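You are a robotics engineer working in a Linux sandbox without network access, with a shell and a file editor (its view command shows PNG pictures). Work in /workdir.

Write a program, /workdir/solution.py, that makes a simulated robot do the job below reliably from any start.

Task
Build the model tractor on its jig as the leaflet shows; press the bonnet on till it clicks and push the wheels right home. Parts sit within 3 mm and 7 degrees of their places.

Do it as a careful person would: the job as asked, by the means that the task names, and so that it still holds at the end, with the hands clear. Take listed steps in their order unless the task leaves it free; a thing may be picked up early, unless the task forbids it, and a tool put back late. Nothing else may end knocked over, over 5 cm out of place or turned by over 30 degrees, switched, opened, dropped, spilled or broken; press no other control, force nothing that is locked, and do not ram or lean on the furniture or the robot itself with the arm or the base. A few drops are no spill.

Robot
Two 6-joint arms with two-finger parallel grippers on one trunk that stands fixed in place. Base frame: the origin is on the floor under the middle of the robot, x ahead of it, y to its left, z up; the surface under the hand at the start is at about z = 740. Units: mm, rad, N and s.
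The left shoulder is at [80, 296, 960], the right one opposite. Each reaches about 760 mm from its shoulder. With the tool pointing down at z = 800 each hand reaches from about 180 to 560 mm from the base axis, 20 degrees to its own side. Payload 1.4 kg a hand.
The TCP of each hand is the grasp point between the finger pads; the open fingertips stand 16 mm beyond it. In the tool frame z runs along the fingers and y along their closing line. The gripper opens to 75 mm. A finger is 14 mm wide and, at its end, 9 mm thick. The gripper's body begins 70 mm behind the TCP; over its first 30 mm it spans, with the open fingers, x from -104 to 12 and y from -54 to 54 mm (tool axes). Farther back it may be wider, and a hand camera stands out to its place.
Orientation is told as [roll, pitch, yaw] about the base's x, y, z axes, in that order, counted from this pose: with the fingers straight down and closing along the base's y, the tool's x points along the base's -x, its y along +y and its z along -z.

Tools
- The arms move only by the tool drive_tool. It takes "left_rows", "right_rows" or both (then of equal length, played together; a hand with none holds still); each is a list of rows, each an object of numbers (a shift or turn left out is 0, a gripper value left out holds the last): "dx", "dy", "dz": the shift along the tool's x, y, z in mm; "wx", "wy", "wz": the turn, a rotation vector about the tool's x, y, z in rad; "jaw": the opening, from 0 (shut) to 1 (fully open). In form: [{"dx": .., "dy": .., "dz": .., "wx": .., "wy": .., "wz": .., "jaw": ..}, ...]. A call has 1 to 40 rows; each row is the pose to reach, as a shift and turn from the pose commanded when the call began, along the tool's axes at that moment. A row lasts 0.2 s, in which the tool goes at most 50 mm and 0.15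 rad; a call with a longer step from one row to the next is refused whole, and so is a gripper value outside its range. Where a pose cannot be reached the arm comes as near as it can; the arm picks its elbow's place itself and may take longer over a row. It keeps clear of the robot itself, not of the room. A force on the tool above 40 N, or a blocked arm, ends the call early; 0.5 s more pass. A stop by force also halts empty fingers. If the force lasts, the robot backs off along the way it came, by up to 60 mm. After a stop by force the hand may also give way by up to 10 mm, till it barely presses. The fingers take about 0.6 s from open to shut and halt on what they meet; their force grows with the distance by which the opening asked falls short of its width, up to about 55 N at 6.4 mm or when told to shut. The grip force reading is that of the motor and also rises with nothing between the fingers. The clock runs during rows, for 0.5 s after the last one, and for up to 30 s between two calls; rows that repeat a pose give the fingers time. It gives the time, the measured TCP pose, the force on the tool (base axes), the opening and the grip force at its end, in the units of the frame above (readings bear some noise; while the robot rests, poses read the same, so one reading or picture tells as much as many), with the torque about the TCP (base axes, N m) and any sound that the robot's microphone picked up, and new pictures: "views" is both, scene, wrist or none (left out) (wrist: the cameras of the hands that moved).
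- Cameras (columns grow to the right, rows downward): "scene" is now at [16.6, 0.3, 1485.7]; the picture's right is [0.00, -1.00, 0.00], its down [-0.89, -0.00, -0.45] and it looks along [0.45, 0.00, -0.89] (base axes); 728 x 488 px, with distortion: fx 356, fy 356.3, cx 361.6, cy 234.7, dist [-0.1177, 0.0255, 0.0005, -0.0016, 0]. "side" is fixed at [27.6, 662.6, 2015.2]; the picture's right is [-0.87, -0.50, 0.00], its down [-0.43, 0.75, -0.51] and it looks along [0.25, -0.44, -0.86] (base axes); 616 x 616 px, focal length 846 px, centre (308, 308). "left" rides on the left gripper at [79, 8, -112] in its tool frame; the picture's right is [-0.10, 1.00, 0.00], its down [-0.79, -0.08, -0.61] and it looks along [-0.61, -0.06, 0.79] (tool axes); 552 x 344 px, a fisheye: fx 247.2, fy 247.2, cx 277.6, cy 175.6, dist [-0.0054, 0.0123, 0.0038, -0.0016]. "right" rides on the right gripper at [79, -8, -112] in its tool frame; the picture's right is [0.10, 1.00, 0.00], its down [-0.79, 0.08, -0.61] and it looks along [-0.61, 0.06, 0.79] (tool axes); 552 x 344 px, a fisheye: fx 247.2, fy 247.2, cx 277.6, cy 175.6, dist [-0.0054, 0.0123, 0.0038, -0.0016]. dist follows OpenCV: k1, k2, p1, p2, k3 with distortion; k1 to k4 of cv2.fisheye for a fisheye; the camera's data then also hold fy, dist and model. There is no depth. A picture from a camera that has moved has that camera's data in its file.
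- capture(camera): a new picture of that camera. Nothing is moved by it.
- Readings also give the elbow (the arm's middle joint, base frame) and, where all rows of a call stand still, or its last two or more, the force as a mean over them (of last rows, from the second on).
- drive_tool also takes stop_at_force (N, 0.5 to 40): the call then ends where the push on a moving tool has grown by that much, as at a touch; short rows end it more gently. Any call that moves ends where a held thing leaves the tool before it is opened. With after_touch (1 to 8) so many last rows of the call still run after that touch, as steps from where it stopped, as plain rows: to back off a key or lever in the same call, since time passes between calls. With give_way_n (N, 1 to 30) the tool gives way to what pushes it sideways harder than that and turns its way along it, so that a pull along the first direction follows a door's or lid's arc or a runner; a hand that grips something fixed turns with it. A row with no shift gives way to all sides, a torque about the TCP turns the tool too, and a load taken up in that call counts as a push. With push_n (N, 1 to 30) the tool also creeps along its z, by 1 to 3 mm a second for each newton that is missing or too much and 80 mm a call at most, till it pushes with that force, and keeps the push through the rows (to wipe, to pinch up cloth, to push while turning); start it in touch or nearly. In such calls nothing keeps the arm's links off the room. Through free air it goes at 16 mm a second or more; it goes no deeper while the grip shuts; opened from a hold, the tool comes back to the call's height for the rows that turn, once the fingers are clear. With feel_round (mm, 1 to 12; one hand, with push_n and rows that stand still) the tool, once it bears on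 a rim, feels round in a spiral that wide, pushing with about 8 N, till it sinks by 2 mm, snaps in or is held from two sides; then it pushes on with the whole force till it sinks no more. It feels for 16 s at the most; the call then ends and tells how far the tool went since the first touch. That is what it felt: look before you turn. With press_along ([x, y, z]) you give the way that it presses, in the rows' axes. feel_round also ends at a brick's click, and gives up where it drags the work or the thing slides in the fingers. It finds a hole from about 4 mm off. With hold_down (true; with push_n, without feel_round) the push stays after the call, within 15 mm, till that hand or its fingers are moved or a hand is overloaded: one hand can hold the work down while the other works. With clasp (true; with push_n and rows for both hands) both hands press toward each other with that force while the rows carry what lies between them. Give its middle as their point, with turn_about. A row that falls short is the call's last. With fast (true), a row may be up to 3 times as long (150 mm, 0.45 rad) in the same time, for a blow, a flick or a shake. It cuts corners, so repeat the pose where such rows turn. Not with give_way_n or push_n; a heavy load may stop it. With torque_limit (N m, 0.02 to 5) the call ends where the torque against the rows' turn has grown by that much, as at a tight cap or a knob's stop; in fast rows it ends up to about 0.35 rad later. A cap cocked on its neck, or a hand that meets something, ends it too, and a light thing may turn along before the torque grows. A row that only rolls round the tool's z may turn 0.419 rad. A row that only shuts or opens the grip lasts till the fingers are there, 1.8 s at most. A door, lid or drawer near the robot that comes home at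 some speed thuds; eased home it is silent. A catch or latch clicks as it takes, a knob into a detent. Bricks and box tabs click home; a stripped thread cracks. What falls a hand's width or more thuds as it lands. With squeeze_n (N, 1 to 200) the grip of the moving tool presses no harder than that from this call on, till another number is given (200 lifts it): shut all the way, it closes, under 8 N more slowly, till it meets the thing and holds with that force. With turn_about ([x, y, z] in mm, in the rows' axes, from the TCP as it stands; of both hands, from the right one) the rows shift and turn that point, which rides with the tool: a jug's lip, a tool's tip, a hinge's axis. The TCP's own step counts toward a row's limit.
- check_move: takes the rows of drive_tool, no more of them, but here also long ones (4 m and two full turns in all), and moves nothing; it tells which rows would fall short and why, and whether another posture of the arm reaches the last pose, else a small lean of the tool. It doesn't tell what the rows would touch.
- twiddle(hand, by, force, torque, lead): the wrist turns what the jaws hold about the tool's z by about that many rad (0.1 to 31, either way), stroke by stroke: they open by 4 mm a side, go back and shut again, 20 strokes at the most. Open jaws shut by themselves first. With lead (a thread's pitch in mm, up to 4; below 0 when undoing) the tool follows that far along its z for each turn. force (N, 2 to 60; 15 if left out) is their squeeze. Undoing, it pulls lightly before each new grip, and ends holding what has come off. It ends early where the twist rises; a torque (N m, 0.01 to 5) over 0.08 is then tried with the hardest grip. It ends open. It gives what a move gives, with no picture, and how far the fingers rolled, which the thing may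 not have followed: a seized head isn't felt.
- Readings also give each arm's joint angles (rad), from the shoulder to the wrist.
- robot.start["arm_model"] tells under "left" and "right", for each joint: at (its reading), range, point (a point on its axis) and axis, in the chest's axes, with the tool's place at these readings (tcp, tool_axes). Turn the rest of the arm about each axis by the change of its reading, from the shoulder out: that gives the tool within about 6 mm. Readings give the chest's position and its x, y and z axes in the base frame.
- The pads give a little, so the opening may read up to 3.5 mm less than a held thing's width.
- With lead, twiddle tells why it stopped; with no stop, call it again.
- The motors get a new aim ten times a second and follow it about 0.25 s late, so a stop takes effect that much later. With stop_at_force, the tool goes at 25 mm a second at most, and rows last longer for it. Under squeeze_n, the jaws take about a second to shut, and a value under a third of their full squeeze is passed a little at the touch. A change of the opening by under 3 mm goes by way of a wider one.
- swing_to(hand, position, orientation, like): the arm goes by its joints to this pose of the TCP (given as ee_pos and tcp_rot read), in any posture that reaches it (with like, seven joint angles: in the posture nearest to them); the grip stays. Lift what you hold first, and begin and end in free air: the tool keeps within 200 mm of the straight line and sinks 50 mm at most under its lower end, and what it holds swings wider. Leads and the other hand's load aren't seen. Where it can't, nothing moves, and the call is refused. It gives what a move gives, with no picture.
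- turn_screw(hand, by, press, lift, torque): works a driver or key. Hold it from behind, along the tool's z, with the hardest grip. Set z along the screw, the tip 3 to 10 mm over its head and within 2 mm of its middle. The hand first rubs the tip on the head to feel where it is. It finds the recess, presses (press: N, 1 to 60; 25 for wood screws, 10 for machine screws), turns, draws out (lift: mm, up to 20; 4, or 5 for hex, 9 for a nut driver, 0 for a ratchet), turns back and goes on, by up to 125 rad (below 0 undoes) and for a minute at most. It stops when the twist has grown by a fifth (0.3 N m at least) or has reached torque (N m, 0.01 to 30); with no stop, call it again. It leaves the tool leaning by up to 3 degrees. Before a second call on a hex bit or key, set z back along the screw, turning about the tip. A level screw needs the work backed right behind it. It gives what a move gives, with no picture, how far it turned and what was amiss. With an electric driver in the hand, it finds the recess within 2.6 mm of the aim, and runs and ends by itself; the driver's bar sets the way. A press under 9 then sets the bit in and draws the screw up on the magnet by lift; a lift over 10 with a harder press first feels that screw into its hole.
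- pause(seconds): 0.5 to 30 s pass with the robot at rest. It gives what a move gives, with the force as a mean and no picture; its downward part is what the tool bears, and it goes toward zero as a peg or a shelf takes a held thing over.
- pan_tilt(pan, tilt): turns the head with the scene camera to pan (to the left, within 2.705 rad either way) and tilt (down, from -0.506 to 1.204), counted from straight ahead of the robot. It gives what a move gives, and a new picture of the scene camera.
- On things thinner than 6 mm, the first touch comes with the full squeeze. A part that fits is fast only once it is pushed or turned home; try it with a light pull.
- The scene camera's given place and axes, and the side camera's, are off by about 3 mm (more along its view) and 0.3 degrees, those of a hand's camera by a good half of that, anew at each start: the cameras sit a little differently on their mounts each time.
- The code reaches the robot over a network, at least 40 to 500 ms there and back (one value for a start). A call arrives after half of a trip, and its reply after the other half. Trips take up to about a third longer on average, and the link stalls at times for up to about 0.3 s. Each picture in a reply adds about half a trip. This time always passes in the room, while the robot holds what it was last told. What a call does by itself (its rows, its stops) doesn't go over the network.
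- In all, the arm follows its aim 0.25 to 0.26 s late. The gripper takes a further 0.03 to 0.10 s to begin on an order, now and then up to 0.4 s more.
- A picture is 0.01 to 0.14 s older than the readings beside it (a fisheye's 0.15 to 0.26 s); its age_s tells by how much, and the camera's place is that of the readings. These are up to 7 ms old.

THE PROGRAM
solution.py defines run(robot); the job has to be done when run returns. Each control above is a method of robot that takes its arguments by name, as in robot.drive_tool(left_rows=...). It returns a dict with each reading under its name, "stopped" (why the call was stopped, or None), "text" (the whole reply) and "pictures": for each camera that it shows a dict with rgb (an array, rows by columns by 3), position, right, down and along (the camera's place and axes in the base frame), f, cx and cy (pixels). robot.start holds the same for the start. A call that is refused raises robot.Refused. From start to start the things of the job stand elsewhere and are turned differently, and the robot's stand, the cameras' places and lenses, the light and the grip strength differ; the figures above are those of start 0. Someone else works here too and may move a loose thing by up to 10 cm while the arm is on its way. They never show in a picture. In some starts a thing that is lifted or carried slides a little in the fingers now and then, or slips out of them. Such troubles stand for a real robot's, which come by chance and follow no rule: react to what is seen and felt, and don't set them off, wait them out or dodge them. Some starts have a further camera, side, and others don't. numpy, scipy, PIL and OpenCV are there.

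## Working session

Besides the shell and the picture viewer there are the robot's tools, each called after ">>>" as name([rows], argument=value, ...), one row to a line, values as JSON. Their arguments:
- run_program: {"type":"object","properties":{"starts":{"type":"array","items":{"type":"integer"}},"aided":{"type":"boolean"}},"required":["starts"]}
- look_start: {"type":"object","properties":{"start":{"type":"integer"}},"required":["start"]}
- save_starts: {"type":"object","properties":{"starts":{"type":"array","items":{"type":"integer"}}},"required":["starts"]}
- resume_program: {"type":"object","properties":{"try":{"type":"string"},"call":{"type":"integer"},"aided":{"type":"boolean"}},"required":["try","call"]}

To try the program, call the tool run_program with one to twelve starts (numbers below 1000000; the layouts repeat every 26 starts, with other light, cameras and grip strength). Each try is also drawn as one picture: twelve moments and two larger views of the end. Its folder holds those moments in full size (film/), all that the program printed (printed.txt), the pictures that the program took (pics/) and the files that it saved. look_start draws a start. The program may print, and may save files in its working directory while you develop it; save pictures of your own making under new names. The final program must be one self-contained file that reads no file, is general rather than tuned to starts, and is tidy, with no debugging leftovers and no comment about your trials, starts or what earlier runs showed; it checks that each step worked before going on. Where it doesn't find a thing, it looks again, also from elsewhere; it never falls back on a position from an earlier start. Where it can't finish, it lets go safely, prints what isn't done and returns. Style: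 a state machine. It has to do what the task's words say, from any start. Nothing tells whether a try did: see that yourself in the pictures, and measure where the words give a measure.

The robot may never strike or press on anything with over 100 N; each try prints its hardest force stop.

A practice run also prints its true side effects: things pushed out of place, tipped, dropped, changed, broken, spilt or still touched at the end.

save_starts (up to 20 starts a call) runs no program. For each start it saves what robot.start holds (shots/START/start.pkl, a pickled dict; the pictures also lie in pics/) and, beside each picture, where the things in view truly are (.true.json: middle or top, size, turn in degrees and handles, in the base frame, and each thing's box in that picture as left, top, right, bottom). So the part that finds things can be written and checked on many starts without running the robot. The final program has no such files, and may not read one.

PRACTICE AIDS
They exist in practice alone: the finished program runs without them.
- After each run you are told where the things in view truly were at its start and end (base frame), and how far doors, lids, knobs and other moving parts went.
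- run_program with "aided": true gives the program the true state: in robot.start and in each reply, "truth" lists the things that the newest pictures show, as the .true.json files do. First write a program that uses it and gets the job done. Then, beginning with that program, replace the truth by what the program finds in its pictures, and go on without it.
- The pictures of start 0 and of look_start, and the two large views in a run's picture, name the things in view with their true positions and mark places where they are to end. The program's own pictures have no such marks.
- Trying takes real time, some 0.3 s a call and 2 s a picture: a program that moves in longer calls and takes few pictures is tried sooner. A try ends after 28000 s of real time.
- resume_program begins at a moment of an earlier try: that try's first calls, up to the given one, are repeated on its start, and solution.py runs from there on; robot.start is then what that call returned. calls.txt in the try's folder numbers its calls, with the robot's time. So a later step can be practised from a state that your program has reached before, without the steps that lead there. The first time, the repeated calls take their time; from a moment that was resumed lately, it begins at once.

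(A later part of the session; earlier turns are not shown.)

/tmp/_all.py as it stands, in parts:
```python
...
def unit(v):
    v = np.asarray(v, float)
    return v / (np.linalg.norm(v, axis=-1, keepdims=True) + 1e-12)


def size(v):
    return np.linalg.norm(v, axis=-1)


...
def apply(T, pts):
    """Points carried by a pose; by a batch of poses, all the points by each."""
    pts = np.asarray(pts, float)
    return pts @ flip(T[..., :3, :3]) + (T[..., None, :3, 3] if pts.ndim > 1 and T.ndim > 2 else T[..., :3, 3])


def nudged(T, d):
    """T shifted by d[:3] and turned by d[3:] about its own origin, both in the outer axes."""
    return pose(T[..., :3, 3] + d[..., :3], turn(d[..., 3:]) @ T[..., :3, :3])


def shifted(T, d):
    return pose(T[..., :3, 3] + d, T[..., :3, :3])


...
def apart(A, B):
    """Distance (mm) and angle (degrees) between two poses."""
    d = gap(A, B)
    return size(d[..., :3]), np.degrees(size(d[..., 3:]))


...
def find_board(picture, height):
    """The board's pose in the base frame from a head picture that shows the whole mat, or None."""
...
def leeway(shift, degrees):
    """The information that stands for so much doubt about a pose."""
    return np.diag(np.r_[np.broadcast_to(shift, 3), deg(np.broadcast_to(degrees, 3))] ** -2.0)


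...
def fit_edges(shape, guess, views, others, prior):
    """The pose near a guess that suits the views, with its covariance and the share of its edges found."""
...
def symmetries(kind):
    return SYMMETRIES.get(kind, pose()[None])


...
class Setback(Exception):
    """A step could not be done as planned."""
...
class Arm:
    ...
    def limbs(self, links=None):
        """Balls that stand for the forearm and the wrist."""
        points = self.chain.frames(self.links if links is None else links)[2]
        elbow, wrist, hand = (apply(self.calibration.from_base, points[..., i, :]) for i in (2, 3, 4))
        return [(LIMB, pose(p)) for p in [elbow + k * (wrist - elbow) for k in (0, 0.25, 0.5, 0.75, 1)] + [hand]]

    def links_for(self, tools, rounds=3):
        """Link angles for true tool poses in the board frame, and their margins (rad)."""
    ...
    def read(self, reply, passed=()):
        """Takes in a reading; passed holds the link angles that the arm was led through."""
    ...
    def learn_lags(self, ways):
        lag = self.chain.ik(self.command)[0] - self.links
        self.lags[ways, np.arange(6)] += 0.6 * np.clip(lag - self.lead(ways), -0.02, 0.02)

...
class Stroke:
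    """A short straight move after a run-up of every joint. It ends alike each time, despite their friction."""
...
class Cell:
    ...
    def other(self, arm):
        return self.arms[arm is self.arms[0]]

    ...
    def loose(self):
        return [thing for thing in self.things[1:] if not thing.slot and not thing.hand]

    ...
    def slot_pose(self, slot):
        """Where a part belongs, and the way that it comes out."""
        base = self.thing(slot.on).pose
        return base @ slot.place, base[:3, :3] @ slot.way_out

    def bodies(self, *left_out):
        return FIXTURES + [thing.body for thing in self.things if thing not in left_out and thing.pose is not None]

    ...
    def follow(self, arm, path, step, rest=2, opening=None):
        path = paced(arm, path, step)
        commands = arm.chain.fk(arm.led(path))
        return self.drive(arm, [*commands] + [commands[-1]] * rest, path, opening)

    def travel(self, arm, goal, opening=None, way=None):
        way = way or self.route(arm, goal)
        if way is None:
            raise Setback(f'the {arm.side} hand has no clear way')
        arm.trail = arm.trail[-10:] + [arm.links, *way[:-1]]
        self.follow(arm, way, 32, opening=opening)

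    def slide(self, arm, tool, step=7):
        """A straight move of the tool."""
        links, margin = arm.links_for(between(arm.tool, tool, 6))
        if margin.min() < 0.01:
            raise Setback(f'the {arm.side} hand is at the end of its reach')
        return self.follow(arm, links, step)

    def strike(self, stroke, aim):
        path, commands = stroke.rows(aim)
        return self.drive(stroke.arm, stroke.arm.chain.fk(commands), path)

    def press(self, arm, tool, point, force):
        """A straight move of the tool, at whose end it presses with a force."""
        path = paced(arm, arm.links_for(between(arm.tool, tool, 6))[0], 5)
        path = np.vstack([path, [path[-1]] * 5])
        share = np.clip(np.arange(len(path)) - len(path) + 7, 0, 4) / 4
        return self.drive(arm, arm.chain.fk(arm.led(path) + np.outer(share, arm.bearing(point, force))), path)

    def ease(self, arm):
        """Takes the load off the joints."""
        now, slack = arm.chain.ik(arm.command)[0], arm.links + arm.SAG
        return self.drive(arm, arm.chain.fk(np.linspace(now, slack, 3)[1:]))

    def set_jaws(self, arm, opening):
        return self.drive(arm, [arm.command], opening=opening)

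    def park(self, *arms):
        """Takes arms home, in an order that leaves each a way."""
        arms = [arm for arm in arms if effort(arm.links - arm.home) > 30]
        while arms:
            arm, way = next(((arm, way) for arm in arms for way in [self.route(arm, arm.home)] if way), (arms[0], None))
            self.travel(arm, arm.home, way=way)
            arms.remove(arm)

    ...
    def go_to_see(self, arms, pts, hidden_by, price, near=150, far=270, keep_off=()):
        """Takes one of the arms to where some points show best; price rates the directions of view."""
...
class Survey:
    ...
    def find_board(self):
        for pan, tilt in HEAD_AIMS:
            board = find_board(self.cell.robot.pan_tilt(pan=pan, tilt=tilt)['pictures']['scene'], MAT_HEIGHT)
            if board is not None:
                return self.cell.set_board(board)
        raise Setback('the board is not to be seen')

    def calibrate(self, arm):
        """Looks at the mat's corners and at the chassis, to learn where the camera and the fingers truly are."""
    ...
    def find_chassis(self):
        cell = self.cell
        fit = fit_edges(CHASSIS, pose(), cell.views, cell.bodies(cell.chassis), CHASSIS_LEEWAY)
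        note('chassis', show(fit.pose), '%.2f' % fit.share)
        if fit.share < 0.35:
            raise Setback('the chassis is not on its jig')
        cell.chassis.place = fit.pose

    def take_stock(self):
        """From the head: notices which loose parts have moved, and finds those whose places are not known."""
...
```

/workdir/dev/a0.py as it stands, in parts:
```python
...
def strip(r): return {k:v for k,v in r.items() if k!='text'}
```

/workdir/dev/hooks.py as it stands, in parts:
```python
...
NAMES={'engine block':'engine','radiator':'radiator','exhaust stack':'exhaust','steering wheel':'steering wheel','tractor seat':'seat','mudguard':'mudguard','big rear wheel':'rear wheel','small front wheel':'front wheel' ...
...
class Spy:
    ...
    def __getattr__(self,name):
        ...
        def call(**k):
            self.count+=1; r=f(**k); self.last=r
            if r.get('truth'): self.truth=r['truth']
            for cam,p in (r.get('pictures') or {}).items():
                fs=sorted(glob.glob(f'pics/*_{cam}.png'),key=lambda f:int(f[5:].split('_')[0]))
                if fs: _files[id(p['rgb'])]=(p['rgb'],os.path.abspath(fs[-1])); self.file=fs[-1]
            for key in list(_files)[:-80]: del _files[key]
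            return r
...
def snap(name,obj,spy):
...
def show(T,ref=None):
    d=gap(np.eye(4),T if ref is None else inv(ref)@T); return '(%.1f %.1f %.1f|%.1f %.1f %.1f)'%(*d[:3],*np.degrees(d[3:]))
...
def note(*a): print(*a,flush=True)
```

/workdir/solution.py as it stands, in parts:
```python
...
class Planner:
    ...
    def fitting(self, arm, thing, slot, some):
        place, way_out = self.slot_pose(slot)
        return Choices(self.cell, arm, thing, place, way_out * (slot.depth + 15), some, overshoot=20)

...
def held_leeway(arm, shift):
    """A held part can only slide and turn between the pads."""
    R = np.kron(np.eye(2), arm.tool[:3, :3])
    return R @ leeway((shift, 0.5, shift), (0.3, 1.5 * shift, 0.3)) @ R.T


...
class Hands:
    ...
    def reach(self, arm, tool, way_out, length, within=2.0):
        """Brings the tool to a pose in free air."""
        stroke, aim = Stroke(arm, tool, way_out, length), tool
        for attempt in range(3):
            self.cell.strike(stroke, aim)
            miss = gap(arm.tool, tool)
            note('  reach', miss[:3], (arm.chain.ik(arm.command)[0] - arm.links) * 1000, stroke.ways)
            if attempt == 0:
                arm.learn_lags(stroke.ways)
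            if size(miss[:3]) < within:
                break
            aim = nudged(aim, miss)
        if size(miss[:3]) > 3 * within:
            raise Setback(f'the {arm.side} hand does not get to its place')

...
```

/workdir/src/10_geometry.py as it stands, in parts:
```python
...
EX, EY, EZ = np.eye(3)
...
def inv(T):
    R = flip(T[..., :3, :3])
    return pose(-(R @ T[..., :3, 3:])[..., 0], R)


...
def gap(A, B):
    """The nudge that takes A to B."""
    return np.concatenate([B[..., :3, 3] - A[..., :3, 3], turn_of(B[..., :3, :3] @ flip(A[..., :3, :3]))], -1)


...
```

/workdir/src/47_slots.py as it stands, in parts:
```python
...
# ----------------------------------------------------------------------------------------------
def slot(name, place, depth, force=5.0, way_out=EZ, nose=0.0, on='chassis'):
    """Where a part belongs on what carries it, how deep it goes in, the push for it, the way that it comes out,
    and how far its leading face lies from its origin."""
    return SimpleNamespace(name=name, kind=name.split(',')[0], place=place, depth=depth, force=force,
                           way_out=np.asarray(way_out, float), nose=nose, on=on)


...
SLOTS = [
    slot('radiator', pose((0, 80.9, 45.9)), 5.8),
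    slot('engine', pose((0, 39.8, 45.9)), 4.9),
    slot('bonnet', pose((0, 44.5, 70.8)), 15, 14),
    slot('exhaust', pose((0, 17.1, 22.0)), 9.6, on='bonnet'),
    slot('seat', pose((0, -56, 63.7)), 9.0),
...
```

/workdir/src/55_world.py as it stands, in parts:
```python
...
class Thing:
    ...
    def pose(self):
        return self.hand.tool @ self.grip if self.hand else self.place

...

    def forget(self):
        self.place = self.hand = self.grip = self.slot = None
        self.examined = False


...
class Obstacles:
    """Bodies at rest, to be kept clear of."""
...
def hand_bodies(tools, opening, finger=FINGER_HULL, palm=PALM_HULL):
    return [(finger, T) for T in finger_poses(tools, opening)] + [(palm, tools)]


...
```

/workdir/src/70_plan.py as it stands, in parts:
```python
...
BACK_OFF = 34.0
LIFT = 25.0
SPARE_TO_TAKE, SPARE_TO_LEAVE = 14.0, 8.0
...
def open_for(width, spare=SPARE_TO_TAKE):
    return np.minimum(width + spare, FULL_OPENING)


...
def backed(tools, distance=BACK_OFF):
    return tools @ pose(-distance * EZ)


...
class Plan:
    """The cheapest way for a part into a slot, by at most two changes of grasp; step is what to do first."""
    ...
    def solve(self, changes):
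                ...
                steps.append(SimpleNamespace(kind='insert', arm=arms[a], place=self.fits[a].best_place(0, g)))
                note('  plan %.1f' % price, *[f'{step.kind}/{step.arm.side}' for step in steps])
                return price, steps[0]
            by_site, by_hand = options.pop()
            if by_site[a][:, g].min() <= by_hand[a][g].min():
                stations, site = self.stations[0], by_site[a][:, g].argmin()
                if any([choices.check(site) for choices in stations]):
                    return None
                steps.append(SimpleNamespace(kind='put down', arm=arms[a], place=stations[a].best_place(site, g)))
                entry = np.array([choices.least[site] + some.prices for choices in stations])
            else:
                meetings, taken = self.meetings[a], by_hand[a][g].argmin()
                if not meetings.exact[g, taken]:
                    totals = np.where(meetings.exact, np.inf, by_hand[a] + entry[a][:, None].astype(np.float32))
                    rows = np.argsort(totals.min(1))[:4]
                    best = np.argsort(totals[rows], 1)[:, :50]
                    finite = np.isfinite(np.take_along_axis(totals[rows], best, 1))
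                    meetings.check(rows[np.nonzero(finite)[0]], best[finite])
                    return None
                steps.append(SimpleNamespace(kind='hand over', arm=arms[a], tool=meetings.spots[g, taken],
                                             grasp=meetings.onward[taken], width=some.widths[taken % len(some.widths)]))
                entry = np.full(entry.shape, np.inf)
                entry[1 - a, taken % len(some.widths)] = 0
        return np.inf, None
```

```bash
cd /workdir; cat src/52_search.py src/25_calibration.py; sed -n 1,200p src/20_kinematics.py | grep -n "def \|class " ; grep -n "def \|class " src/40_shape.py src/30_mat.py; cat dev/e6.py | head -60; ls start0/pics; ls runs | tail -20
```

```text
# ----------------------------------------------------------------------------------------------
# Recognising a loose part: how it may rest, and which of these poses explains the colours best
# ----------------------------------------------------------------------------------------------
def turns_about(axis, count):
    return spin(axis, np.arange(count) * 360 / count)


WHEEL_TURNS = np.concatenate([turns_about(EX, 24), turns_about(EX, 24) @ spin(EZ, 180)])
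SYMMETRIES = {'engine': turns_about(EZ, 2), 'radiator': turns_about(EZ, 2), 'exhaust': turns_about(EZ, 24),
              'steering wheel': turns_about(EZ, 3), 'front wheel': WHEEL_TURNS, 'rear wheel': WHEEL_TURNS}
MAIN_PAINTS = {'rear wheel': 'black', 'bonnet': 'red', 'front wheel': 'black', 'mudguard': 'red', 'engine': 'green',
               'seat': 'yellow', 'radiator': 'black', 'steering wheel': 'black', 'exhaust': 'black'}


def symmetries(kind):
    return SYMMETRIES.get(kind, pose()[None])


def beyond_mat(pts):
    return np.maximum(MAT_LO - pts[..., :2], pts[..., :2] - MAT_HI).max(-1)


def set_down(shape, T):
    """The pose raised or lowered till the shape touches the mat or the table."""
    pts = apply(T, shape.skin)
    return shifted(T, EZ * (np.where(beyond_mat(pts) > 0, TABLE_Z, 0) - pts[..., 2]).max(-1)[..., None])


@lru_cache
def rests(kind):
    """The turns in which a part can lie on level ground, each with the angle that it takes to tip it over."""
    shape, found = SHAPES[kind], []
    hulls = [ConvexHull(v) for v, _ in shape.solids]
    centre = np.average([hull.points.mean(0) for hull in hulls], 0, [hull.volume for hull in hulls])
    for plane in np.unique(ConvexHull(shape.corners).equations.round(3), axis=0):
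        down, height = unit(plane[:3]), -plane[:3] @ centre - plane[3]
        R = Rotation.align_vectors([-EZ], [down])[0].as_matrix()
        pts = (shape.corners - centre) @ R.T
        feet = pts[pts[:, 2] < 0.25 - height, :2]
        found.append((np.degrees(np.arctan2(-ConvexHull(feet, qhull_options='QJ').equations[:, 2].max(), height)), R))
    kept = []
    for steadiness, R in sorted(found, key=lambda rest: -rest[0]):
        if steadiness > 3 and all((symmetries(kind)[:, :3, :3] @ other[2] @ R[2]).max() < 0.93 for _, other in kept):
            kept.append((steadiness, R))
    return kept


@lru_cache
def resting_turns(kind):
    """Poses about the part's middle: each way to rest, turned round the vertical in steps."""
    kept = np.zeros((0, 4, 4))
    for T in np.concatenate([turns_about(EZ, 24) @ pose(R=R) for _, R in rests(kind)]):
        if np.einsum('nij,sij->ns', kept, T @ symmetries(kind)).max(initial=0) < 2 + 2 * np.cos(deg(11)):
            kept = np.concatenate([kept, [T]])
    return kept @ pose(-SHAPES[kind].middle)


class Patch:
    """What a view shows on a level grid: the evidence, from -1 to 1, for something of a given paint."""

    def __init__(self, view, middle, half, step, others):
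        self.eye, self.step, count = view.eye, step, np.round(np.broadcast_to(half, 2) / step).astype(int)
        self.pts = middle + step * np.moveaxis(np.mgrid[-count[0]:count[0] + 1, -count[1]:count[1] + 1, :1][..., 0], 0, -1)
        uv, self.open = view.pixels(self.pts)
        self.like = lru_cache(None)(partial(likeness, cv2.GaussianBlur(view.colours(uv), (0, 0), 0.6)))
        d = self.pts - view.eye
        below = self.pts + d * (self.pts[..., 2:] - TABLE_Z / 2) / np.maximum(-d[..., 2:], 1e-3)
        beyond = beyond_mat(below)
        leaflet = (below[..., 0] > 235) & (np.abs(below[..., 1]) < 260)
        areas = [('mat', beyond < 10), ('line', beyond < 10), ('table', beyond > -10), ('wood', np.abs(beyond) < 12),
                 ('grey', leaflet), ('floor', leaflet | (below[..., 0] < TABLE_FRONT + 8))]
        self.usual, self.maps = reduce(np.maximum, (self.like(paint) * area for paint, area in areas)), {}
        for body in [*view.robot, *others]:
            self.allow_for(*body)

    def window(self, shape, T, border):
        """The ranges of cells that a body may cover, kept off the border."""
        d = apply(T, shape.corners) - self.eye
        cells = (self.eye + d * (self.pts[0, 0, 2] - self.eye[2]) / np.minimum(d[:, 2:], -1) - self.pts[0, 0])[:, :2] / self.step
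        lo = np.clip(cells.min(0).astype(int) - 3 * (border == 0), border, np.array(self.open.shape) - border - 1)
        hi = np.clip(cells.max(0).astype(int) + 2 + 3 * (border == 0), lo + 1, np.array(self.open.shape) - border)
        return slice(lo[0], hi[0]), slice(lo[1], hi[1])

    def allow_for(self, shape, T):
        """A known body hides the grid where it is nearer, and its paints are no evidence where it is farther."""
        window = self.window(shape, T, 0)
        d = self.pts[window] - self.eye
        reach = reach_along([(shape, T)], self.eye, d.reshape(-1, 3)).reshape(d.shape[:2])
        if np.isfinite(reach).any():
            reach = ndimage.minimum_filter(reach, 1 + 2 * int(1 + 2 / self.step))
            self.open[window] &= reach > 1
            for paint in set(shape.paints):
                self.usual[window] = np.maximum(self.usual[window], self.like(paint)[window] * np.isfinite(reach))
            self.maps = {}

    def evidence(self, paints):
        if paints not in self.maps:
            self.maps[paints] = np.dstack([(self.like(paint) - self.usual) * self.open for paint in paints]).astype(np.float32)
        return self.maps[paints]

    def spots(self, kind):
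        """Where the paint of a part gathers, most first."""
        evidence = ndimage.grey_opening(np.maximum(self.evidence((MAIN_PAINTS[kind],))[..., 0], 0), 2)
        evidence *= (self.pts[..., 0] < 245) | (np.abs(self.pts[..., 1]) > 260)
        width = 0.4 * SHAPES[kind].radius / self.step
        heaps = ndimage.gaussian_filter(evidence, width)
        tops = (heaps == ndimage.maximum_filter(heaps, int(3 * width))) & (heaps > 0.08)
        return self.pts[tops][np.argsort(-heaps[tops])]

    def scores(self, shape, T, span):
        """The area (mm2) that a body explains, for each shift by up to span cells; and the area that it shows."""
        window, paints = self.window(shape, T, span), tuple(sorted(set(shape.paints)))
        d = self.pts[window] - self.eye
        met = shape.paints_met(apply(inv(T), self.eye), d.reshape(-1, 3) @ T[:3, :3]).reshape(d.shape[:2])
        evidence = self.evidence(paints)[tuple(slice(side.start - span, side.stop + span) for side in window)]
        scores = cv2.matchTemplate(evidence, (met[..., None] == paints).astype(np.float32), cv2.TM_CCORR)
        return scores * self.step ** 2, ((met != '') & self.open[window]).sum() * self.step ** 2


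def match(shape, T, patches, doubt):
    """The level shift of a pose, by up to doubt (mm), that explains most; with that area and its share of the body's."""
    step = patches[0].step
    span = int(doubt / step)
    scores, shown = map(sum, zip(*(patch.scores(shape, T, span) for patch in patches)))
    best = np.unravel_index(scores.argmax(), scores.shape)
    return SimpleNamespace(pose=shifted(T, np.r_[np.array(best) - span, 0] * step), area=scores[best],
                           quality=scores[best] / (shown + 30), shown=shown)


def right_way_up(T, views):
    """A radiator's pose with its plain, darker end as the foot; unchanged where the views do not tell."""
    lighter = 0.0
    for view in views:
        facing = unit(apply(inv(T), view.eye))[1]
        pts = np.array([[(x, 5.85 * np.sign(facing), z) for x in range(-7, 8)] for z in (3, 4.5, 34.9, 36.4)])
        uv, inside = view.pixels(apply(T, pts))
        foot, top = np.log(view.colours(uv).reshape(2, -1).mean(1) + 10)
        lighter += (foot - top) * (abs(facing) > 0.3 and inside.all() and view.trust == 1)
    return T @ spin(EX, 180, (0, 0, SHAPES['radiator'].hi[2])) if lighter > 0.1 * T[2, 2] else T


def recognise(kind, spot, views, others, doubt):
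    """The best pose for a part near a spot."""
    shape = SHAPES[kind]
    step = max(shape.radius / 26, min(size(spot - view.eye) / view.lens.f[0] for view in views))
    patches = [Patch(view, spot, 1.7 * shape.radius + doubt, step, others) for view in views]
    props = min([abs(beyond_mat(spot))] + [other.outside(apply(inv(T), spot)) for other, T in others])

    def rated(found, lean, factor=1.0):
        found.lean, upright = lean, found.pose[2, 2] > 0.85
        found.worth = found.area * factor * (1 - 0.1 * size(lean)) * (1 + upright * step / shape.radius)
        return found

    def tried(T, doubt, lean=0 * EZ):
        return rated(match(shape, set_down(shape, T), patches, doubt), lean)

    def fitted(found, prior, factor):
        fit = fit_edges(shape, found.pose, views, others, prior)
        found = rated(match(shape, fit.pose, patches, 0), found.lean, factor * (0.3 + fit.share))
        found.share = fit.share
        return found

    def best_of(some, count):
        return sorted(some, key=lambda found: -found.worth)[:count]

    def leant(found):
        for _ in range(4):
            about = pose(apply(found.pose, shape.middle))
            found, before = best_of([found] + [
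                tried(about @ pose(R=turn(w)) @ inv(about) @ found.pose, 3 * step, found.lean + w * (1, 1, 0))
                for w in np.vstack([np.eye(3), -np.eye(3)]) * deg([10, 10, 6])], 1)[0], found
            if found is before:
                break
        return found

    level = best_of([tried(T, doubt) for T in pose(spot) @ resting_turns(kind)], 12)
    level = [found for i, found in enumerate(level) if all(
        apart(found.pose, other.pose @ symmetries(kind))[1].min() > 20 for other in level[:i])][:4]
    fits = [fitted(found, leeway((step, step, 0.3), (0.7, 0.7, 6)), 1.0) for found in
            best_of([tried(found.pose, 3 * step) for found in level], 4)]
    if props < shape.radius + doubt:
        fits += [fitted(found, leeway(1.5 * step, 4), 0.95) for found in best_of(map(leant, level), 3)]
    found = best_of(fits, 1)[0]
    if kind == 'radiator':
        found.pose = right_way_up(found.pose, views)
    return found
class Calibration:
    """Where a hand's camera truly is (board frame) at given joint readings; learns from located pictures."""

    JOINT_SD = np.array([0.04, 0.01, 0.005, 0.0015, 0.01, 0.01, 0.01])
    RIGID_SD = np.repeat([6.0, 0.012, 2.0, 0.004, 1.5], [3, 3, 3, 3, 2])
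    BACKLASH = np.array([3.0, 1.0, 1.0, 1.5, 2.0, 3.0]) * 1e-3
    NOISE = np.diag(np.repeat([0.4, 0.0016], 3) ** 2)

    def __init__(self, chain, mount, board):
        self.chain, self.mount, self.from_base = chain, mount, inv(board)
        self.terms = np.zeros(6 * len(self.JOINT_SD) + len(self.RIGID_SD))
        self.doubt = np.eye(len(self.terms))
        self.samples, self.rest = [], np.zeros(6)

    @property
    def backlash(self):
        learnt = self.terms[:-len(self.RIGID_SD)].reshape(6, -1)[:, 3] * self.JOINT_SD[3]
        return np.maximum(self.BACKLASH - learnt, 3e-4)

    def model(self, q, slack):
        """Camera poses, their slopes for the joints and for the rigid terms, and the joint terms' factors."""
        T, axes, points = self.chain.frames(q)
        load = np.cross(axes, apply(T, (-40, 0, -110))[..., None, :] - points)[..., 2]
        for joint, end, weight in ((1, 2, 1.5), (1, 3, 1.0), (2, 3, 1.0)):
            load[..., joint] += weight * np.cross(axes[..., joint, :], points[..., end, :] - points[..., joint, :])[..., 2]
        factors = np.stack([np.ones_like(q), load / 100, np.tanh(load / 5), slack + 0 * q, q - self.chain.at,
                            np.sin(q), np.cos(q)], -1) * self.JOINT_SD
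        offsets = (factors * self.terms[:-len(self.RIGID_SD)].reshape(6, -1)).sum(-1) - self.BACKLASH * slack
        T, axes, points = self.chain.frames(q + offsets)
        R = self.from_base[:3, :3]
        cam, axes, points = self.from_base @ T @ self.mount, axes @ R.T, apply(self.from_base, points)
        eye = cam[..., None, :3, 3]
        J = flip(np.concatenate([np.cross(axes, eye - points), axes], -1))
        rigid = np.zeros(J.shape[:-1] + self.RIGID_SD.shape)
        rigid[..., :6] = np.eye(6)
        rigid[..., :3, 3:6] = flip(np.cross(np.eye(3), eye - points[..., :1, :]))
        rigid[..., :3, 6:9] = rigid[..., 3:, 9:12] = cam[..., :3, :3]
        rigid[..., :3, 12:] = flip(unit(np.diff(points[..., 1:4, :], axis=-2)))
        rigid *= self.RIGID_SD
        return nudged(cam, rigid @ self.terms[-len(self.RIGID_SD):]), J, rigid, factors

    def slopes(self, q, slack):
        """Camera poses, and their slopes for all the learnt terms."""
        cam, J, rigid, factors = self.model(q, slack)
        return cam, np.concatenate([(J[..., None] * factors[..., None, :, :]).reshape(J.shape[:-1] + (-1,)), rigid], -1)

    def camera(self, q, slack):
        """The model, put right near the posture of the last picture."""
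        cam, J = self.model(q, slack)[:2]
        if self.samples:
            cam = nudged(cam, self.rest * np.exp(-8 * ((q - self.samples[-1][0]) ** 2).sum(-1, keepdims=True)))
        return cam, J

    def spread(self, q, slack):
        slopes = self.slopes(q, slack)[1]
        return slopes @ self.doubt @ slopes.T + self.NOISE

    def learn(self, q, slack, cam, information):
        weight = np.linalg.inv(self.NOISE + np.linalg.inv(information + 1e-6 * np.eye(6)))
        self.samples = self.samples[-119:] + [(q, slack, cam, weight)]
        qs, slacks, cams, weights = map(np.array, zip(*self.samples))
        for _ in range(3 if len(qs) < 6 else 1):
            guess, slopes = self.slopes(qs, slacks)
            miss = gap(guess, cams)
            odd = np.einsum('ni,nij,nj->n', miss, weights, miss) * (len(qs) > 12)
            pull = (weights @ slopes / np.sqrt(np.maximum(odd / 25, 1))[:, None, None]).reshape(-1, len(self.terms))
            self.doubt = np.linalg.inv(pull.T @ slopes.reshape(pull.shape) + np.eye(len(self.terms)))
            self.terms = self.terms + self.doubt @ (pull.T @ miss.ravel() - self.terms)
        self.rest = gap(self.model(q, slack)[0], cam)
7:def read_pose(reply, side):
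11:def cross_matrix(a):
15:def angle_about(axis, u, v):
20:def swung(axis, angle, v):
25:class Chain:
28:    def __init__(self, start, side):
38:    def frames(self, q):
53:    def fk(self, q):
56:    def fk_jacobian(self, q):
61:    def polish(self, goal, q, rounds=4):
68:    def ik(self, T):
src/40_shape.py:4:def box(xs, ys, zs, paint):
src/40_shape.py:8:def pm(half, middle=0.0):
src/40_shape.py:12:def rod(axis, middle, radius, ends, paint, sides=20):
src/40_shape.py:20:def prism(axis, outline, ends, paint):
src/40_shape.py:24:def loft(sections, paint):
src/40_shape.py:29:def pocket(x, y, half_x, half_y, wall, zs, paint):
src/40_shape.py:38:def moved(solids, T):
src/40_shape.py:42:def both_sides(solids, axis=0):
src/40_shape.py:46:class Shape:
src/40_shape.py:47:    def __init__(self, solids, spacing=1.6):
src/40_shape.py:72:    def depths(self, pts):
src/40_shape.py:76:    def hits(self, eye, dirs):
src/40_shape.py:94:    def paints_met(self, eye, dirs):
src/40_shape.py:99:    def edges(self):
src/40_shape.py:121:    def corners(self):
src/40_shape.py:125:    def skin(self):
src/40_shape.py:140:    def field(self):
src/40_shape.py:154:    def outside(self, pts):
src/40_shape.py:158:    def nearness(self, poses, pts, limit):
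src/30_mat.py:16:def blueness(rgb):
src/30_mat.py:21:def mat_mask(rgb):
src/30_mat.py:28:def ridge_points(rgb, mask):
src/30_mat.py:47:def on_plane(cam, rays, z=0.0):
src/30_mat.py:52:class Grid:
src/30_mat.py:55:    def __init__(self, rgb, lens):
src/30_mat.py:62:    def families(self, cam):
src/30_mat.py:69:    def search(self, cam, span):
src/30_mat.py:98:    def terms(self, cam, width):
src/30_mat.py:117:    def settle(self, cam, widths=(5, 4, 3, 2.5, 2, 1.5, 1.5)):
src/30_mat.py:127:def outline_score(mask, lens, cam):
src/30_mat.py:135:def locate_camera(rgb, lens, guess, spread):
src/30_mat.py:149:    def surprise(T):
src/30_mat.py:161:def locate_head(picture, guess):
src/30_mat.py:171:def find_board(picture, height):
class X:
    def __init__(s,robot):
        s.robot=robot; s.cell=c=Cell(robot); s.p=Planner(c)
        ex=[t for t in robot.start['truth'] if t['name']=='exhaust stack'][0]['centre']; c.set_board(pose((ex[0]-55,ex[1]-160,750))); s.B=c.board
        for a in c.arms: c.follow(a,[a.home],35)
        c.look_from_head()
        for t in robot.truth:
            if t['name'] in NAMES and 'chassis' not in t['name']: c.things.append(Thing(*from_truth(t,c.board)))
        for a in c.arms:
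            for i,p in enumerate([(-60,230,0),(100,230,0),(0,70,50),(-60,0,30),(60,0,30),(0,-55,60)]):
                p=np.array(p)*[1,a.sign if i<2 else 1,1.]
                v=c.look(c.go_to_see([a],p+box(pm(20),pm(20),(0,20),'')[0][0],[],lambda d:2*(d[:,2]+1)+c.random.random(len(d)),200,270))
                if v.trust<1: print('no fix',i)
                if i==0:
                    sh=Shape(both_sides(moved(FINGER.solids,pose((0,a.opening/2,0))),1),2); v=View({**robot.last['pictures'][a.side]},a.mount,[])
                    f=fit_edges(sh,pose(),[v],[(PALM,pose())],leeway(1.7,0.2),(4,3,2,1.5,1.2,1,1)); print('mount',show(f.pose),'%.2f'%f.share)
                    a.mount=inv(f.pose)@a.mount
            c.park(a)
        for t in c.things:
            f=fit_edges(t.shape,t.place,c.views,c.bodies(t),leeway((2,2,0.5),(1,1,3))); print(t.kind,show(f.pose,t.place),'%.2f'%f.share); t.place=f.pose
    def truth(s,kind):
        s.cell.look_from_head(); return [(np.array(t['centre'])-s.B[:3,3],t['yaw'],t.get('tilt')) for t in s.robot.truth if NAMES.get(t['name'])==kind]
    def do(s,sl):
        c=s.cell; g=grasps(sl.kind); best=None; h=Hands(c)
        for th in [t for t in c.things if t.kind==sl.kind and not t.slot]:
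            for a in c.arms:
                pk,gp=s.p.picking(a,th,th.place,g),s.p.fitting(a,th,sl,g); i,tot=cheapest(g.prices,[gp,pk])
                if len(i) and (best is None or tot[0]<best[0]): best=(tot[0],a,th,i[0],pk.best_place(i[0]),gp.best_place(i[0]))
        if best is None: print('NO GRASP',sl.kind); return
        _,a,th,i,th.place,seat=best; G=g.tools[i]; w=g.widths[i]; c.park(c.other(a))
        print('PICK',sl.kind,a.side,'price %.1f'%best[0],'w',w,'fingers',(th.place@G)[:3,2],(seat@G)[:3,2])
        h.take(a,th,G,w); snap('taken',(s,a,th,seat),s.robot); h.fit(a,th,sl,seat); snap('pressed',(s,a,th,h),s.robot); h.let_go(a,th); th.slot=sl
        vs=[c.look(b) for b in h.eyes]; f=fit_edges(th.shape,th.pose,vs,c.bodies(th),leeway(1,2)); th.place=f.pose
        print('  free',show(f.pose,h.seat_of(th,sl)[0]),'%.2f'%f.share,s.robot.file); c.park(*c.arms[::-1 if a is c.arms[0] else 1]); print('  truth',s.truth(th.kind)); snap('done',s,s.robot)
000_left.json
000_left.png
000_right.json
000_right.png
000_scene.json
000_scene.png
000_side.json
000_side.png
013_start19
014_start19
015_start1
015_start2
015_start3
015_start4
016_start19
017_start19
018_start19
019_start19
020_start52
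020_start55
020_start57
020_start58
020_start62
020_start64
020_start68
020_start72
020_start73
020_start76
```

View /workdir/start0/pics/000_scene.png

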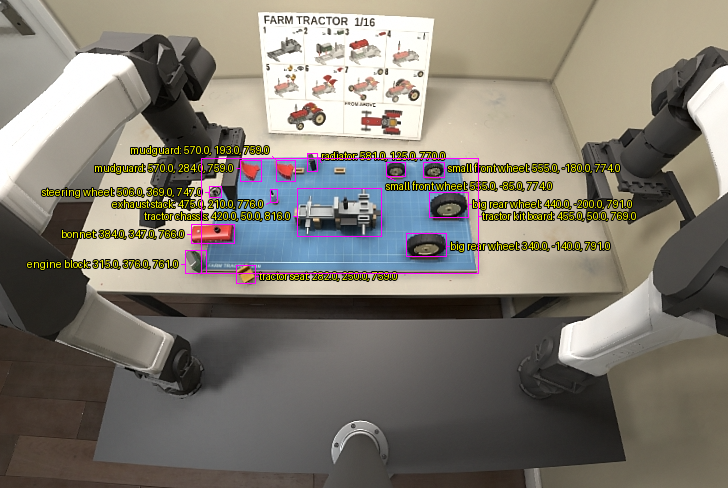

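View /workdir/start0/pics/000_side.png

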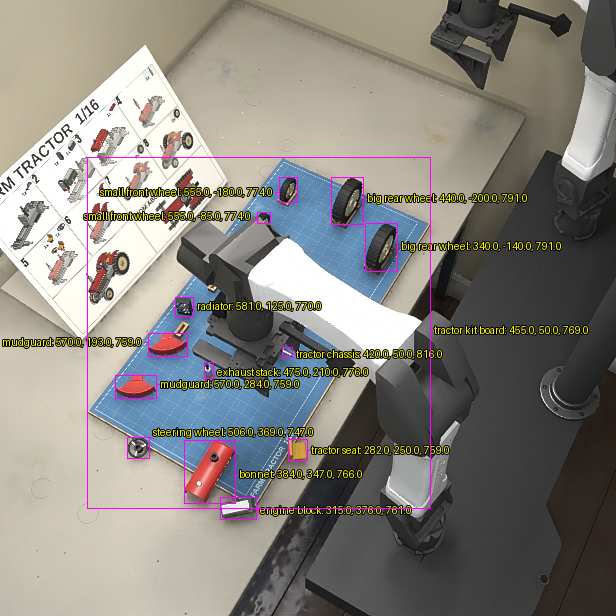

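```bash
cd /workdir; cp src/80_hands.py dev/80_old.py; cat > src/80_hands.py <<'EOF'
# ----------------------------------------------------------------------------------------------
# What the hands do with a part
# ----------------------------------------------------------------------------------------------
FAIR_SHARE = 0.35


def held_leeway(arm, shift):
    """A held part can only slide and turn between the pads."""
    R = np.kron(np.eye(2), arm.tool[:3, :3])
    return R @ leeway((shift, 0.5, shift), (0.3, 1.5 * shift, 0.3)) @ R.T


class Hands:
    def __init__(self, cell):
        self.cell = cell

    def reach(self, arm, tool, way_out, length, within=2.0):
        """Brings the tool to a pose in free air."""
        stroke, aim = Stroke(arm, tool, way_out, length), tool
        for attempt in range(3):
            self.cell.strike(stroke, aim)
            miss = gap(arm.tool, tool)
            note('  reach', miss[:3], np.degrees(miss[3:]))
            if attempt == 0 and size(miss[:3]) < 3 * within:
                arm.learn_lags(stroke.ways)
            if size(miss[:3]) < within:
                return
            aim = nudged(aim, miss * min(1, 3 * within / size(miss[:3])))
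        if size(miss[:3]) > 2 * within:
            raise Setback(f'the {arm.side} hand does not get to its place')

    def grasp(self, arm, thing, grasp, width, doubt):
        """Closes a hand on a part, after a last look at it; gives the part's pose in the tool's frame."""
        cell = self.cell
        cell.travel(arm, arm.links_for(backed(thing.pose @ grasp))[0], open_for(width))
        fit = fit_edges(thing.shape, thing.pose, [cell.look(arm)], cell.bodies(thing), doubt)
        note('  refit', show(fit.pose, thing.pose), '%.2f %.0f' % (fit.share, fit.length), cell.robot.file)
        if fit.share < FAIR_SHARE and fit.length > 12:
            thing.examined = False
            raise Setback(f'the {thing.kind} is not where it was')
        tool = fit.pose @ grasp
        thing.place = fit.pose
        self.reach(arm, tool, -tool[:3, 2], BACK_OFF)
        thing.examined = False
        cell.set_jaws(arm, 0)
        note('  width %.1f of %.1f' % (arm.opening, width), show(arm.tool, tool))
        if not width - 4.5 < arm.opening < width + 2:
            raise Setback(f'the {arm.side} hand has not got the {thing.kind} as meant')
        meant = inv(arm.tool) @ tool
        return nudged(meant, np.r_[0, -meant[1, 3], 0, np.cross(meant[:3, 1], EY)]) @ inv(grasp)

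    def take(self, thing, step):
        cell, arm = self.cell, step.arm
        cell.park(cell.other(arm))
        thing.place = step.place
        thing.hold(arm, self.grasp(arm, thing, step.grasp, step.width, leeway(0.7, 1)), step.width)
        cell.slide(arm, shifted(arm.tool, EZ * LIFT))
        self.check_grip(thing)

    def hand_over(self, thing, step):
        cell, giver, taker = self.cell, step.arm, self.cell.other(step.arm)
        cell.park(taker)
        cell.travel(giver, giver.links_for(step.tool)[0])
        self.check_grip(thing)
        grip = self.grasp(taker, thing, step.grasp, step.width, leeway(2.5, 1))
        opening = open_for(thing.width)
        thing.hold(taker, grip, step.width)
        cell.set_jaws(giver, opening)
        cell.slide(giver, backed(giver.tool, 45))
        self.check_grip(thing)

    def put_down(self, thing, place):
        cell, arm = self.cell, thing.hand
        cell.park(cell.other(arm))
        cell.travel(arm, arm.links_for(shifted(place, EZ * LIFT) @ inv(thing.grip))[0])
        self.check_grip(thing)
        tool = place @ inv(thing.grip)
        cell.press(arm, tool, thing.middle, -1.0 * EZ)
        note('  down', show(arm.tool, tool))
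        self.let_go(thing)

    def let_go(self, thing):
        cell, arm = self.cell, thing.hand
        openings = open_for(thing.width, np.array([SPARE_TO_LEAVE, 14, 20, 28]))
        room = Obstacles(cell.bodies(thing)).distance(hand_bodies(np.array([arm.tool] * 4), openings))
        cell.ease(arm)
        thing.place, thing.hand = thing.pose, None
        cell.set_jaws(arm, openings[np.argmax(np.minimum(room, (openings - thing.width) / 3))])
        cell.slide(arm, backed(arm.tool))

    def measure_grip(self, thing, views, wide):
        """Finds how a held part lies between the fingers; gives the share of its edges that were found."""
        arm, others = thing.hand, self.cell.bodies(thing)
        prior = held_leeway(arm, 2.0 if wide else 0.5)
        down = unit(np.cross(arm.tool[:3, 1], np.cross(-EZ + 0.05 * arm.tool[:3, 2], arm.tool[:3, 1])))
        guesses = shifted(thing.pose, np.outer((0, 3.5, 7) if wide else (0,), down))
        fits = [fit_edges(thing.shape, guess, views, others, prior) for guess in guesses]
        fit = max(fits, key=lambda fit: fit.share - size(gap(thing.pose, fit.pose)[:3]) / 150)
        if wide:
            note('  grip', show(fit.pose, thing.pose), np.array([f.share for f in fits]) * 100, '%.0f' % fit.length, self.cell.robot.file)
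        if fit.share >= FAIR_SHARE:
            thing.grip = inv(arm.tool) @ fit.pose
        return fit.share if fit.length > 12 else FAIR_SHARE

    def check_grip(self, thing):
        if self.measure_grip(thing, [self.cell.look(thing.hand)], True) < FAIR_SHARE:
            raise Setback(f'the {thing.kind} is not in the hand as it should be')
EOF
cat > src/85_fitting.py <<'EOF'
# ----------------------------------------------------------------------------------------------
# Fitting a held part into its slot: short strokes, each aimed by what both hands' cameras show
# ----------------------------------------------------------------------------------------------
class Search:
    """Odds for where a hole truly lies, across the way in, from where the pictures put it."""

    STEP = 0.15

    def __init__(self, way_out):
        first = unit(np.cross(way_out, EY))
        a, b = np.mgrid[-22:23, -22:23] * self.STEP
        self.places = a[..., None] * first + b[..., None] * np.cross(way_out, first)
        self.odds = (1 + (a * a + b * b) / 0.6) ** -2.2

    def missed_at(self, place):
        self.odds *= 0.15 + 0.85 / (1 + np.exp(np.minimum((0.55 - size(self.places - place)) / 0.12, 50)))

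    @property
    def best(self):
        return self.places.reshape(-1, 3)[ndimage.gaussian_filter(self.odds, 0.55 / self.STEP, mode='constant').argmax()]


class Fitting:
    def __init__(self, hands, thing, slot):
        self.hands, self.cell, self.thing, self.slot = hands, hands.cell, thing, slot
        self.arm, self.eyes, self.clicked = thing.hand, [thing.hand], False

    @property
    def way_out(self):
        return self.cell.slot_pose(self.slot)[1]

    @property
    def seat(self):
        """The nearest of the poses, all alike, in which the part sits in its slot."""
        places = self.cell.slot_pose(self.slot)[0] @ symmetries(self.thing.kind)
        return places[apart(places, self.thing.pose)[1].argmin()]

    def nose(self, T):
        return apply(T, -self.slot.nose * self.way_out @ self.seat[:3, :3])

    def offset(self):
        """How far the part's nose is from home: along the way out, and across it."""
        off = self.nose(self.thing.pose) - self.nose(self.seat)
        return off @ self.way_out, off - self.way_out * (off @ self.way_out)

    def tool_at(self, height, aside=0.0):
        return shifted(self.seat, self.way_out * height + aside) @ inv(self.thing.grip)

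    def look(self):
        """New views from the hands, and from them the pose of what the part goes onto."""
        cell, base = self.cell, self.cell.thing(self.slot.on)
        views = [cell.look(arm) for arm in self.eyes]
        guess, prior = (pose(), CHASSIS_LEEWAY) if base is cell.chassis else (base.place, leeway(0.5, 0.4))
        base.place = fit_edges(base.shape, guess, views, cell.bodies(base), prior).pose
        return views

    def watch(self, wide=False):
        views = self.look()
        share = self.hands.measure_grip(self.thing, views, wide)
        if share < FAIR_SHARE and not wide:
            share = self.hands.measure_grip(self.thing, views, True)
        if share < FAIR_SHARE:
            raise Setback(f'the {self.thing.kind} is not in the hand as it should be')
        return share

    def post_observer(self):
        """Puts the other hand where it sees the part's leading side from a new direction, if it can."""
        cell, arm, thing, way_out, tool = self.cell, self.arm, self.thing, self.way_out, self.tool_at(0)
        skin = apply(thing.pose, thing.shape.skin)
        leading = skin[np.argsort(skin @ way_out)[:len(skin) // 2]]
        own = unit(leading.mean(0) - apply(arm.tool, arm.mount[:3, 3]))
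        swept = [body for T in (tool, backed(tool)) for body in hand_bodies(T, arm.opening) + arm.limbs(arm.links_for(T)[0])]
        with suppress(Setback):
            self.eyes = [arm, cell.go_to_see([cell.other(arm)], leading[::len(leading) // 25], cell.bodies(thing),
                                             lambda d: 2 * np.abs(d @ own) + 1.5 * (d @ way_out) ** 2, 150, 330, swept)]

    def approach(self, seat):
        cell, arm = self.cell, self.arm
        cell.park(cell.other(arm))
        cell.travel(arm, arm.links_for(shifted(seat, self.way_out * (self.slot.depth + 20)) @ inv(self.thing.grip))[0])
        self.post_observer()
        self.watch(wide=True)

    def enter(self):
        """Brings the part's nose into the mouth of its slot."""
        cell, arm, depth, way_out = self.cell, self.arm, self.slot.depth, self.way_out
        stroke, search = Stroke(arm, self.tool_at(depth + 5), way_out, 16), Search(way_out)
        cell.strike(stroke, stroke.goal)
        arm.learn_lags(stroke.ways)
        share = self.watch()
        bias = gap(stroke.goal, arm.tool)
        note('  hover', show(self.thing.pose, self.seat), '%.2f' % share, 'bias', bias[:3], np.degrees(bias[3:]), 'base', show(cell.chassis.pose), len(self.eyes))
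        for strokes in range(2, 16):
            aim = nudged(self.tool_at(depth - 3.5, search.best), -bias)
            cell.strike(stroke, aim)
            share = self.watch()
            height, aside = self.offset()
            note('  peck', search.best, '%.1f' % (height - depth), aside, show(self.thing.pose, self.seat), '%.2f' % share, cell.robot.file)
            if height < depth - 1.8:
                return
            miss = gap(aim, arm.tool)[:3] - bias[:3]
            bias[:3] += (miss - way_out * (miss @ way_out)) / min(strokes, 3)
            search.missed_at(aside)
        raise Setback(f'the {self.thing.kind} does not go in')

    def push_home(self):
        cell, slot = self.cell, self.slot
        for force in slot.force * np.array([1, 1.6, 2.2]):
            reply = cell.press(self.arm, self.tool_at(0), self.nose(self.thing.pose), -self.way_out * force)
            self.clicked |= 'click' in reply['text']
            share = self.watch()
            note('  pressed %.0f' % force, show(self.thing.pose, self.seat), '%.2f' % share, reply[self.arm.side + '_force'], 'base', show(cell.chassis.pose), cell.robot.file)
            if self.offset()[0] < 0.8 and (self.clicked or not slot.clicks):
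                return

    def sits(self):
        """Whether the part, let go, is at its place."""
        thing, views = self.thing, self.look()
        fits = [fit_edges(thing.shape, guess, views, self.cell.bodies(thing), leeway(1, 2)) for guess in (self.seat, thing.place)]
        fit = max(fits, key=lambda fit: fit.share)
        thing.place = fit.pose
        distance, angle = apart(fit.pose, self.seat)
        note('  sits', show(fit.pose, self.seat), '%.2f' % fit.share, self.cell.robot.file)
        return fit.share >= FAIR_SHARE and distance < 2 and angle < 5
EOF
cat > src/90_job.py <<'EOF'
# ----------------------------------------------------------------------------------------------
# The job as a state machine: each state does one step, checks it, and names the state to follow
# ----------------------------------------------------------------------------------------------
SETBACKS_PER_STEP = 8


class Job:
    def __init__(self, robot):
        self.cell = Cell(robot)
        self.survey, self.hands = Survey(self.cell), Hands(self.cell)
        self.todo, self.setbacks, self.ready = list(SLOTS), 0, False
        self.part = self.step = self.fitting = None

    def advance(self, state):
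        try:
            return getattr(self, state)()
        except (Setback, self.cell.robot.Refused) as trouble:
            print(f'{state}: {trouble}')
            self.setbacks += 1
            return 'recover' if self.setbacks <= SETBACKS_PER_STEP else 'give_up'

    def set_up(self):
        cell, survey = self.cell, self.survey
        for arm in cell.arms:
            cell.follow(arm, [arm.home], 32)
        survey.find_board()
        survey.take_stock()
        for arm in cell.arms:
            survey.calibrate(arm)
        survey.find_chassis()
        self.ready = True
        return 'choose'

    def choose(self):
        cell = self.cell
        if not self.todo:
            return 'finish'
        self.survey.take_stock()
        parts = [thing for thing in cell.loose() if thing.kind == self.todo[0].kind]
        found = [thing for thing in parts if thing.place is not None]
        if not found:
            self.survey.search(parts[0])
            return 'choose'
        self.part = min(found, key=lambda thing: len(found) > 1 and Plan(cell, thing, self.todo[0]).price)
        return 'plan' if self.part.examined else 'examine'

    def examine(self):
        self.survey.examine(self.part)
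        return 'plan'

    def plan(self):
        self.step = Plan(self.cell, self.part, self.todo[0]).step
        if self.step is None:
            print(f'no grasp takes the {self.part.kind} to its place')
            return 'give_up'
        return self.step.kind

    def take(self):
        self.hands.take(self.part, self.step)
        return 'plan'

    def hand_over(self):
        self.hands.hand_over(self.part, self.step)
        return 'plan'

    def put_down(self):
        self.hands.put_down(self.part, self.step.place)
        return 'examine'

    def insert(self):
        self.fitting = Fitting(self.hands, self.part, self.todo[0])
        self.fitting.approach(self.step.place)
        return 'enter'

    def enter(self):
        self.fitting.enter()
        return 'push_home'

    def push_home(self):
        self.fitting.push_home()
        return 'release'

    def release(self):
        self.hands.let_go(self.part)
        return 'check'

    def check(self):
        if not self.fitting.sits():
            print(f'the {self.part.kind} does not sit right')
        self.part.slot, self.setbacks = self.todo.pop(0), 0
        return 'choose'

    def recover(self):
        return 'give_up'

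    def give_up(self):
        print('not done:', '; '.join(slot.name for slot in self.todo))

    def finish(self):
        self.cell.park(*self.cell.arms)
        print('the tractor is built')


def run(robot):
    job, state = Job(robot), 'set_up'
    while state:
        state = job.advance(state)
EOF
python3 - <<'EOF'
import re
p='/workdir/src/70_plan.py'; s=open(p).read()
s=s.replace("kind='put down'","kind='put_down'").replace("kind='hand over'","kind='hand_over'"); open(p,'w').write(s)
p='/workdir/src/55_world.py'; s=open(p).read()
s=s.replace("""    def forget(self):""","""    def hold(self, hand, grip, width):
        self.hand, self.grip, self.width = hand, grip, width

    def forget(self):"""); open(p,'w').write(s)
p='/workdir/src/47_slots.py'; s=open(p).read()
s=s.replace("nose=0.0, on='chassis'):","nose=0.0, on='chassis', clicks=False):").replace("nose=nose, on=on)","nose=nose, on=on, clicks=clicks)").replace("15, 14),","15, 14, clicks=True),"); open(p,'w').write(s)
EOF
cat >> dev/hooks.py <<'EOF'
def drive_job(job,state,spy,stop=()):
    while state and state not in stop:
        t0=time.process_time(); w0=time.time(); snap(state,(job,state),spy); c0=spy.count
        name=job.todo[0].name if job.todo else ''
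        if state not in('plan',): note(f'[{c0}] {state} {name}')
        new=job.advance(state)
        if state in('set_up',) or time.process_time()-t0>20: note(f'    ({state}: cpu {time.process_time()-t0:.0f} real {time.time()-w0:.0f})')
        state=new
    snap('end',(job,state),spy)
def start_number(): return int(os.getcwd().split('start')[-1])
def slots_named(*names): return [next(s for s in SLOTS if s.name==n) for n in names]
def truths(job,kind=None):
    job.cell.robot.capture(camera='scene')
    for t in job.cell.robot.truth or []:
        k=NAMES.get(t['name'])
        if k and (kind is None or k in kind): note('   truth',k,np.array(t['centre'])-job.cell.board[:3,3],t['yaw'],t.get('tilt'))
EOF
python3 - <<'EOF'
p='/workdir/dev/hooks.py'; s=open(p).read()
s=s.replace("            if r.get('truth'): self.truth=r['truth']\n","            if r.get('truth'): self.truth=r['truth']\n            if name=='drive_tool' and first(r['text']).strip(' |'): note('   >>',self.count,first(r['text'])[:300])\n")
open(p,'w').write(s)
EOF
cat > dev/x.py <<'EOF'
def run(robot):
    spy=Spy(robot); job=Job(spy)
    order={1:['radiator','engine','bonnet','exhaust'],2:['seat','steering wheel','mudguard, right','mudguard, left'],3:['rear wheel, right','front wheel, right','rear wheel, left','front wheel, left']}[start_number()]
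    job.todo=slots_named(*order)
    drive_job(job,'set_up',spy)
EOF
grep -n "first(" -r dev/e5.py dev/e4.py 2>/dev/null | head -3; cat runs/019_start19/printed.txt | tail -20; python3 dev/mk.py dev/hooks.py dev/x.py
```

```text
  free (0.1 -2.0 -1.1|-0.7 -0.9 0.0) 0.81 pics/108_right.png
  truth [(array([ 0., 81., 66.]), -90.0, 0)]
PICK bonnet left price 0.0 w 36.2 fingers [ 0.  -0.9 -0.3] [-0.  -0.9 -0.3]
Traceback (most recent call last):
  File "solution.py", line 1649, in run
    for sl in SLOTS[:4]: x.do(sl)
                         ~~~~^^^^
  File "solution.py", line 1641, in do
    h.take(a,th,G,w); snap('taken',(s,a,th,seat),s.robot); h.fit(a,th,sl,seat); snap('pressed',(s,a,th,h),s.robot); h.let_go(a,th); th.slot=sl
    ~~~~~~^^^^^^^^^^
  File "solution.py", line 1449, in take
    cell.travel(arm, arm.links_for(backed(thing.pose @ grasp))[0], open_for(width))
    ~~~~~~~~~~~^^^^^^^^^^^^^^^^^^^^^^^^^^^^^^^^^^^^^^^^^^^^^^^^^^^^^^^^^^^^^^^^^^^^
  File "solution.py", line 1148, in travel
    raise Setback(f'the {arm.side} hand has no clear way')
<run_path>.Setback: the left hand has no clear way
2415 lines
```

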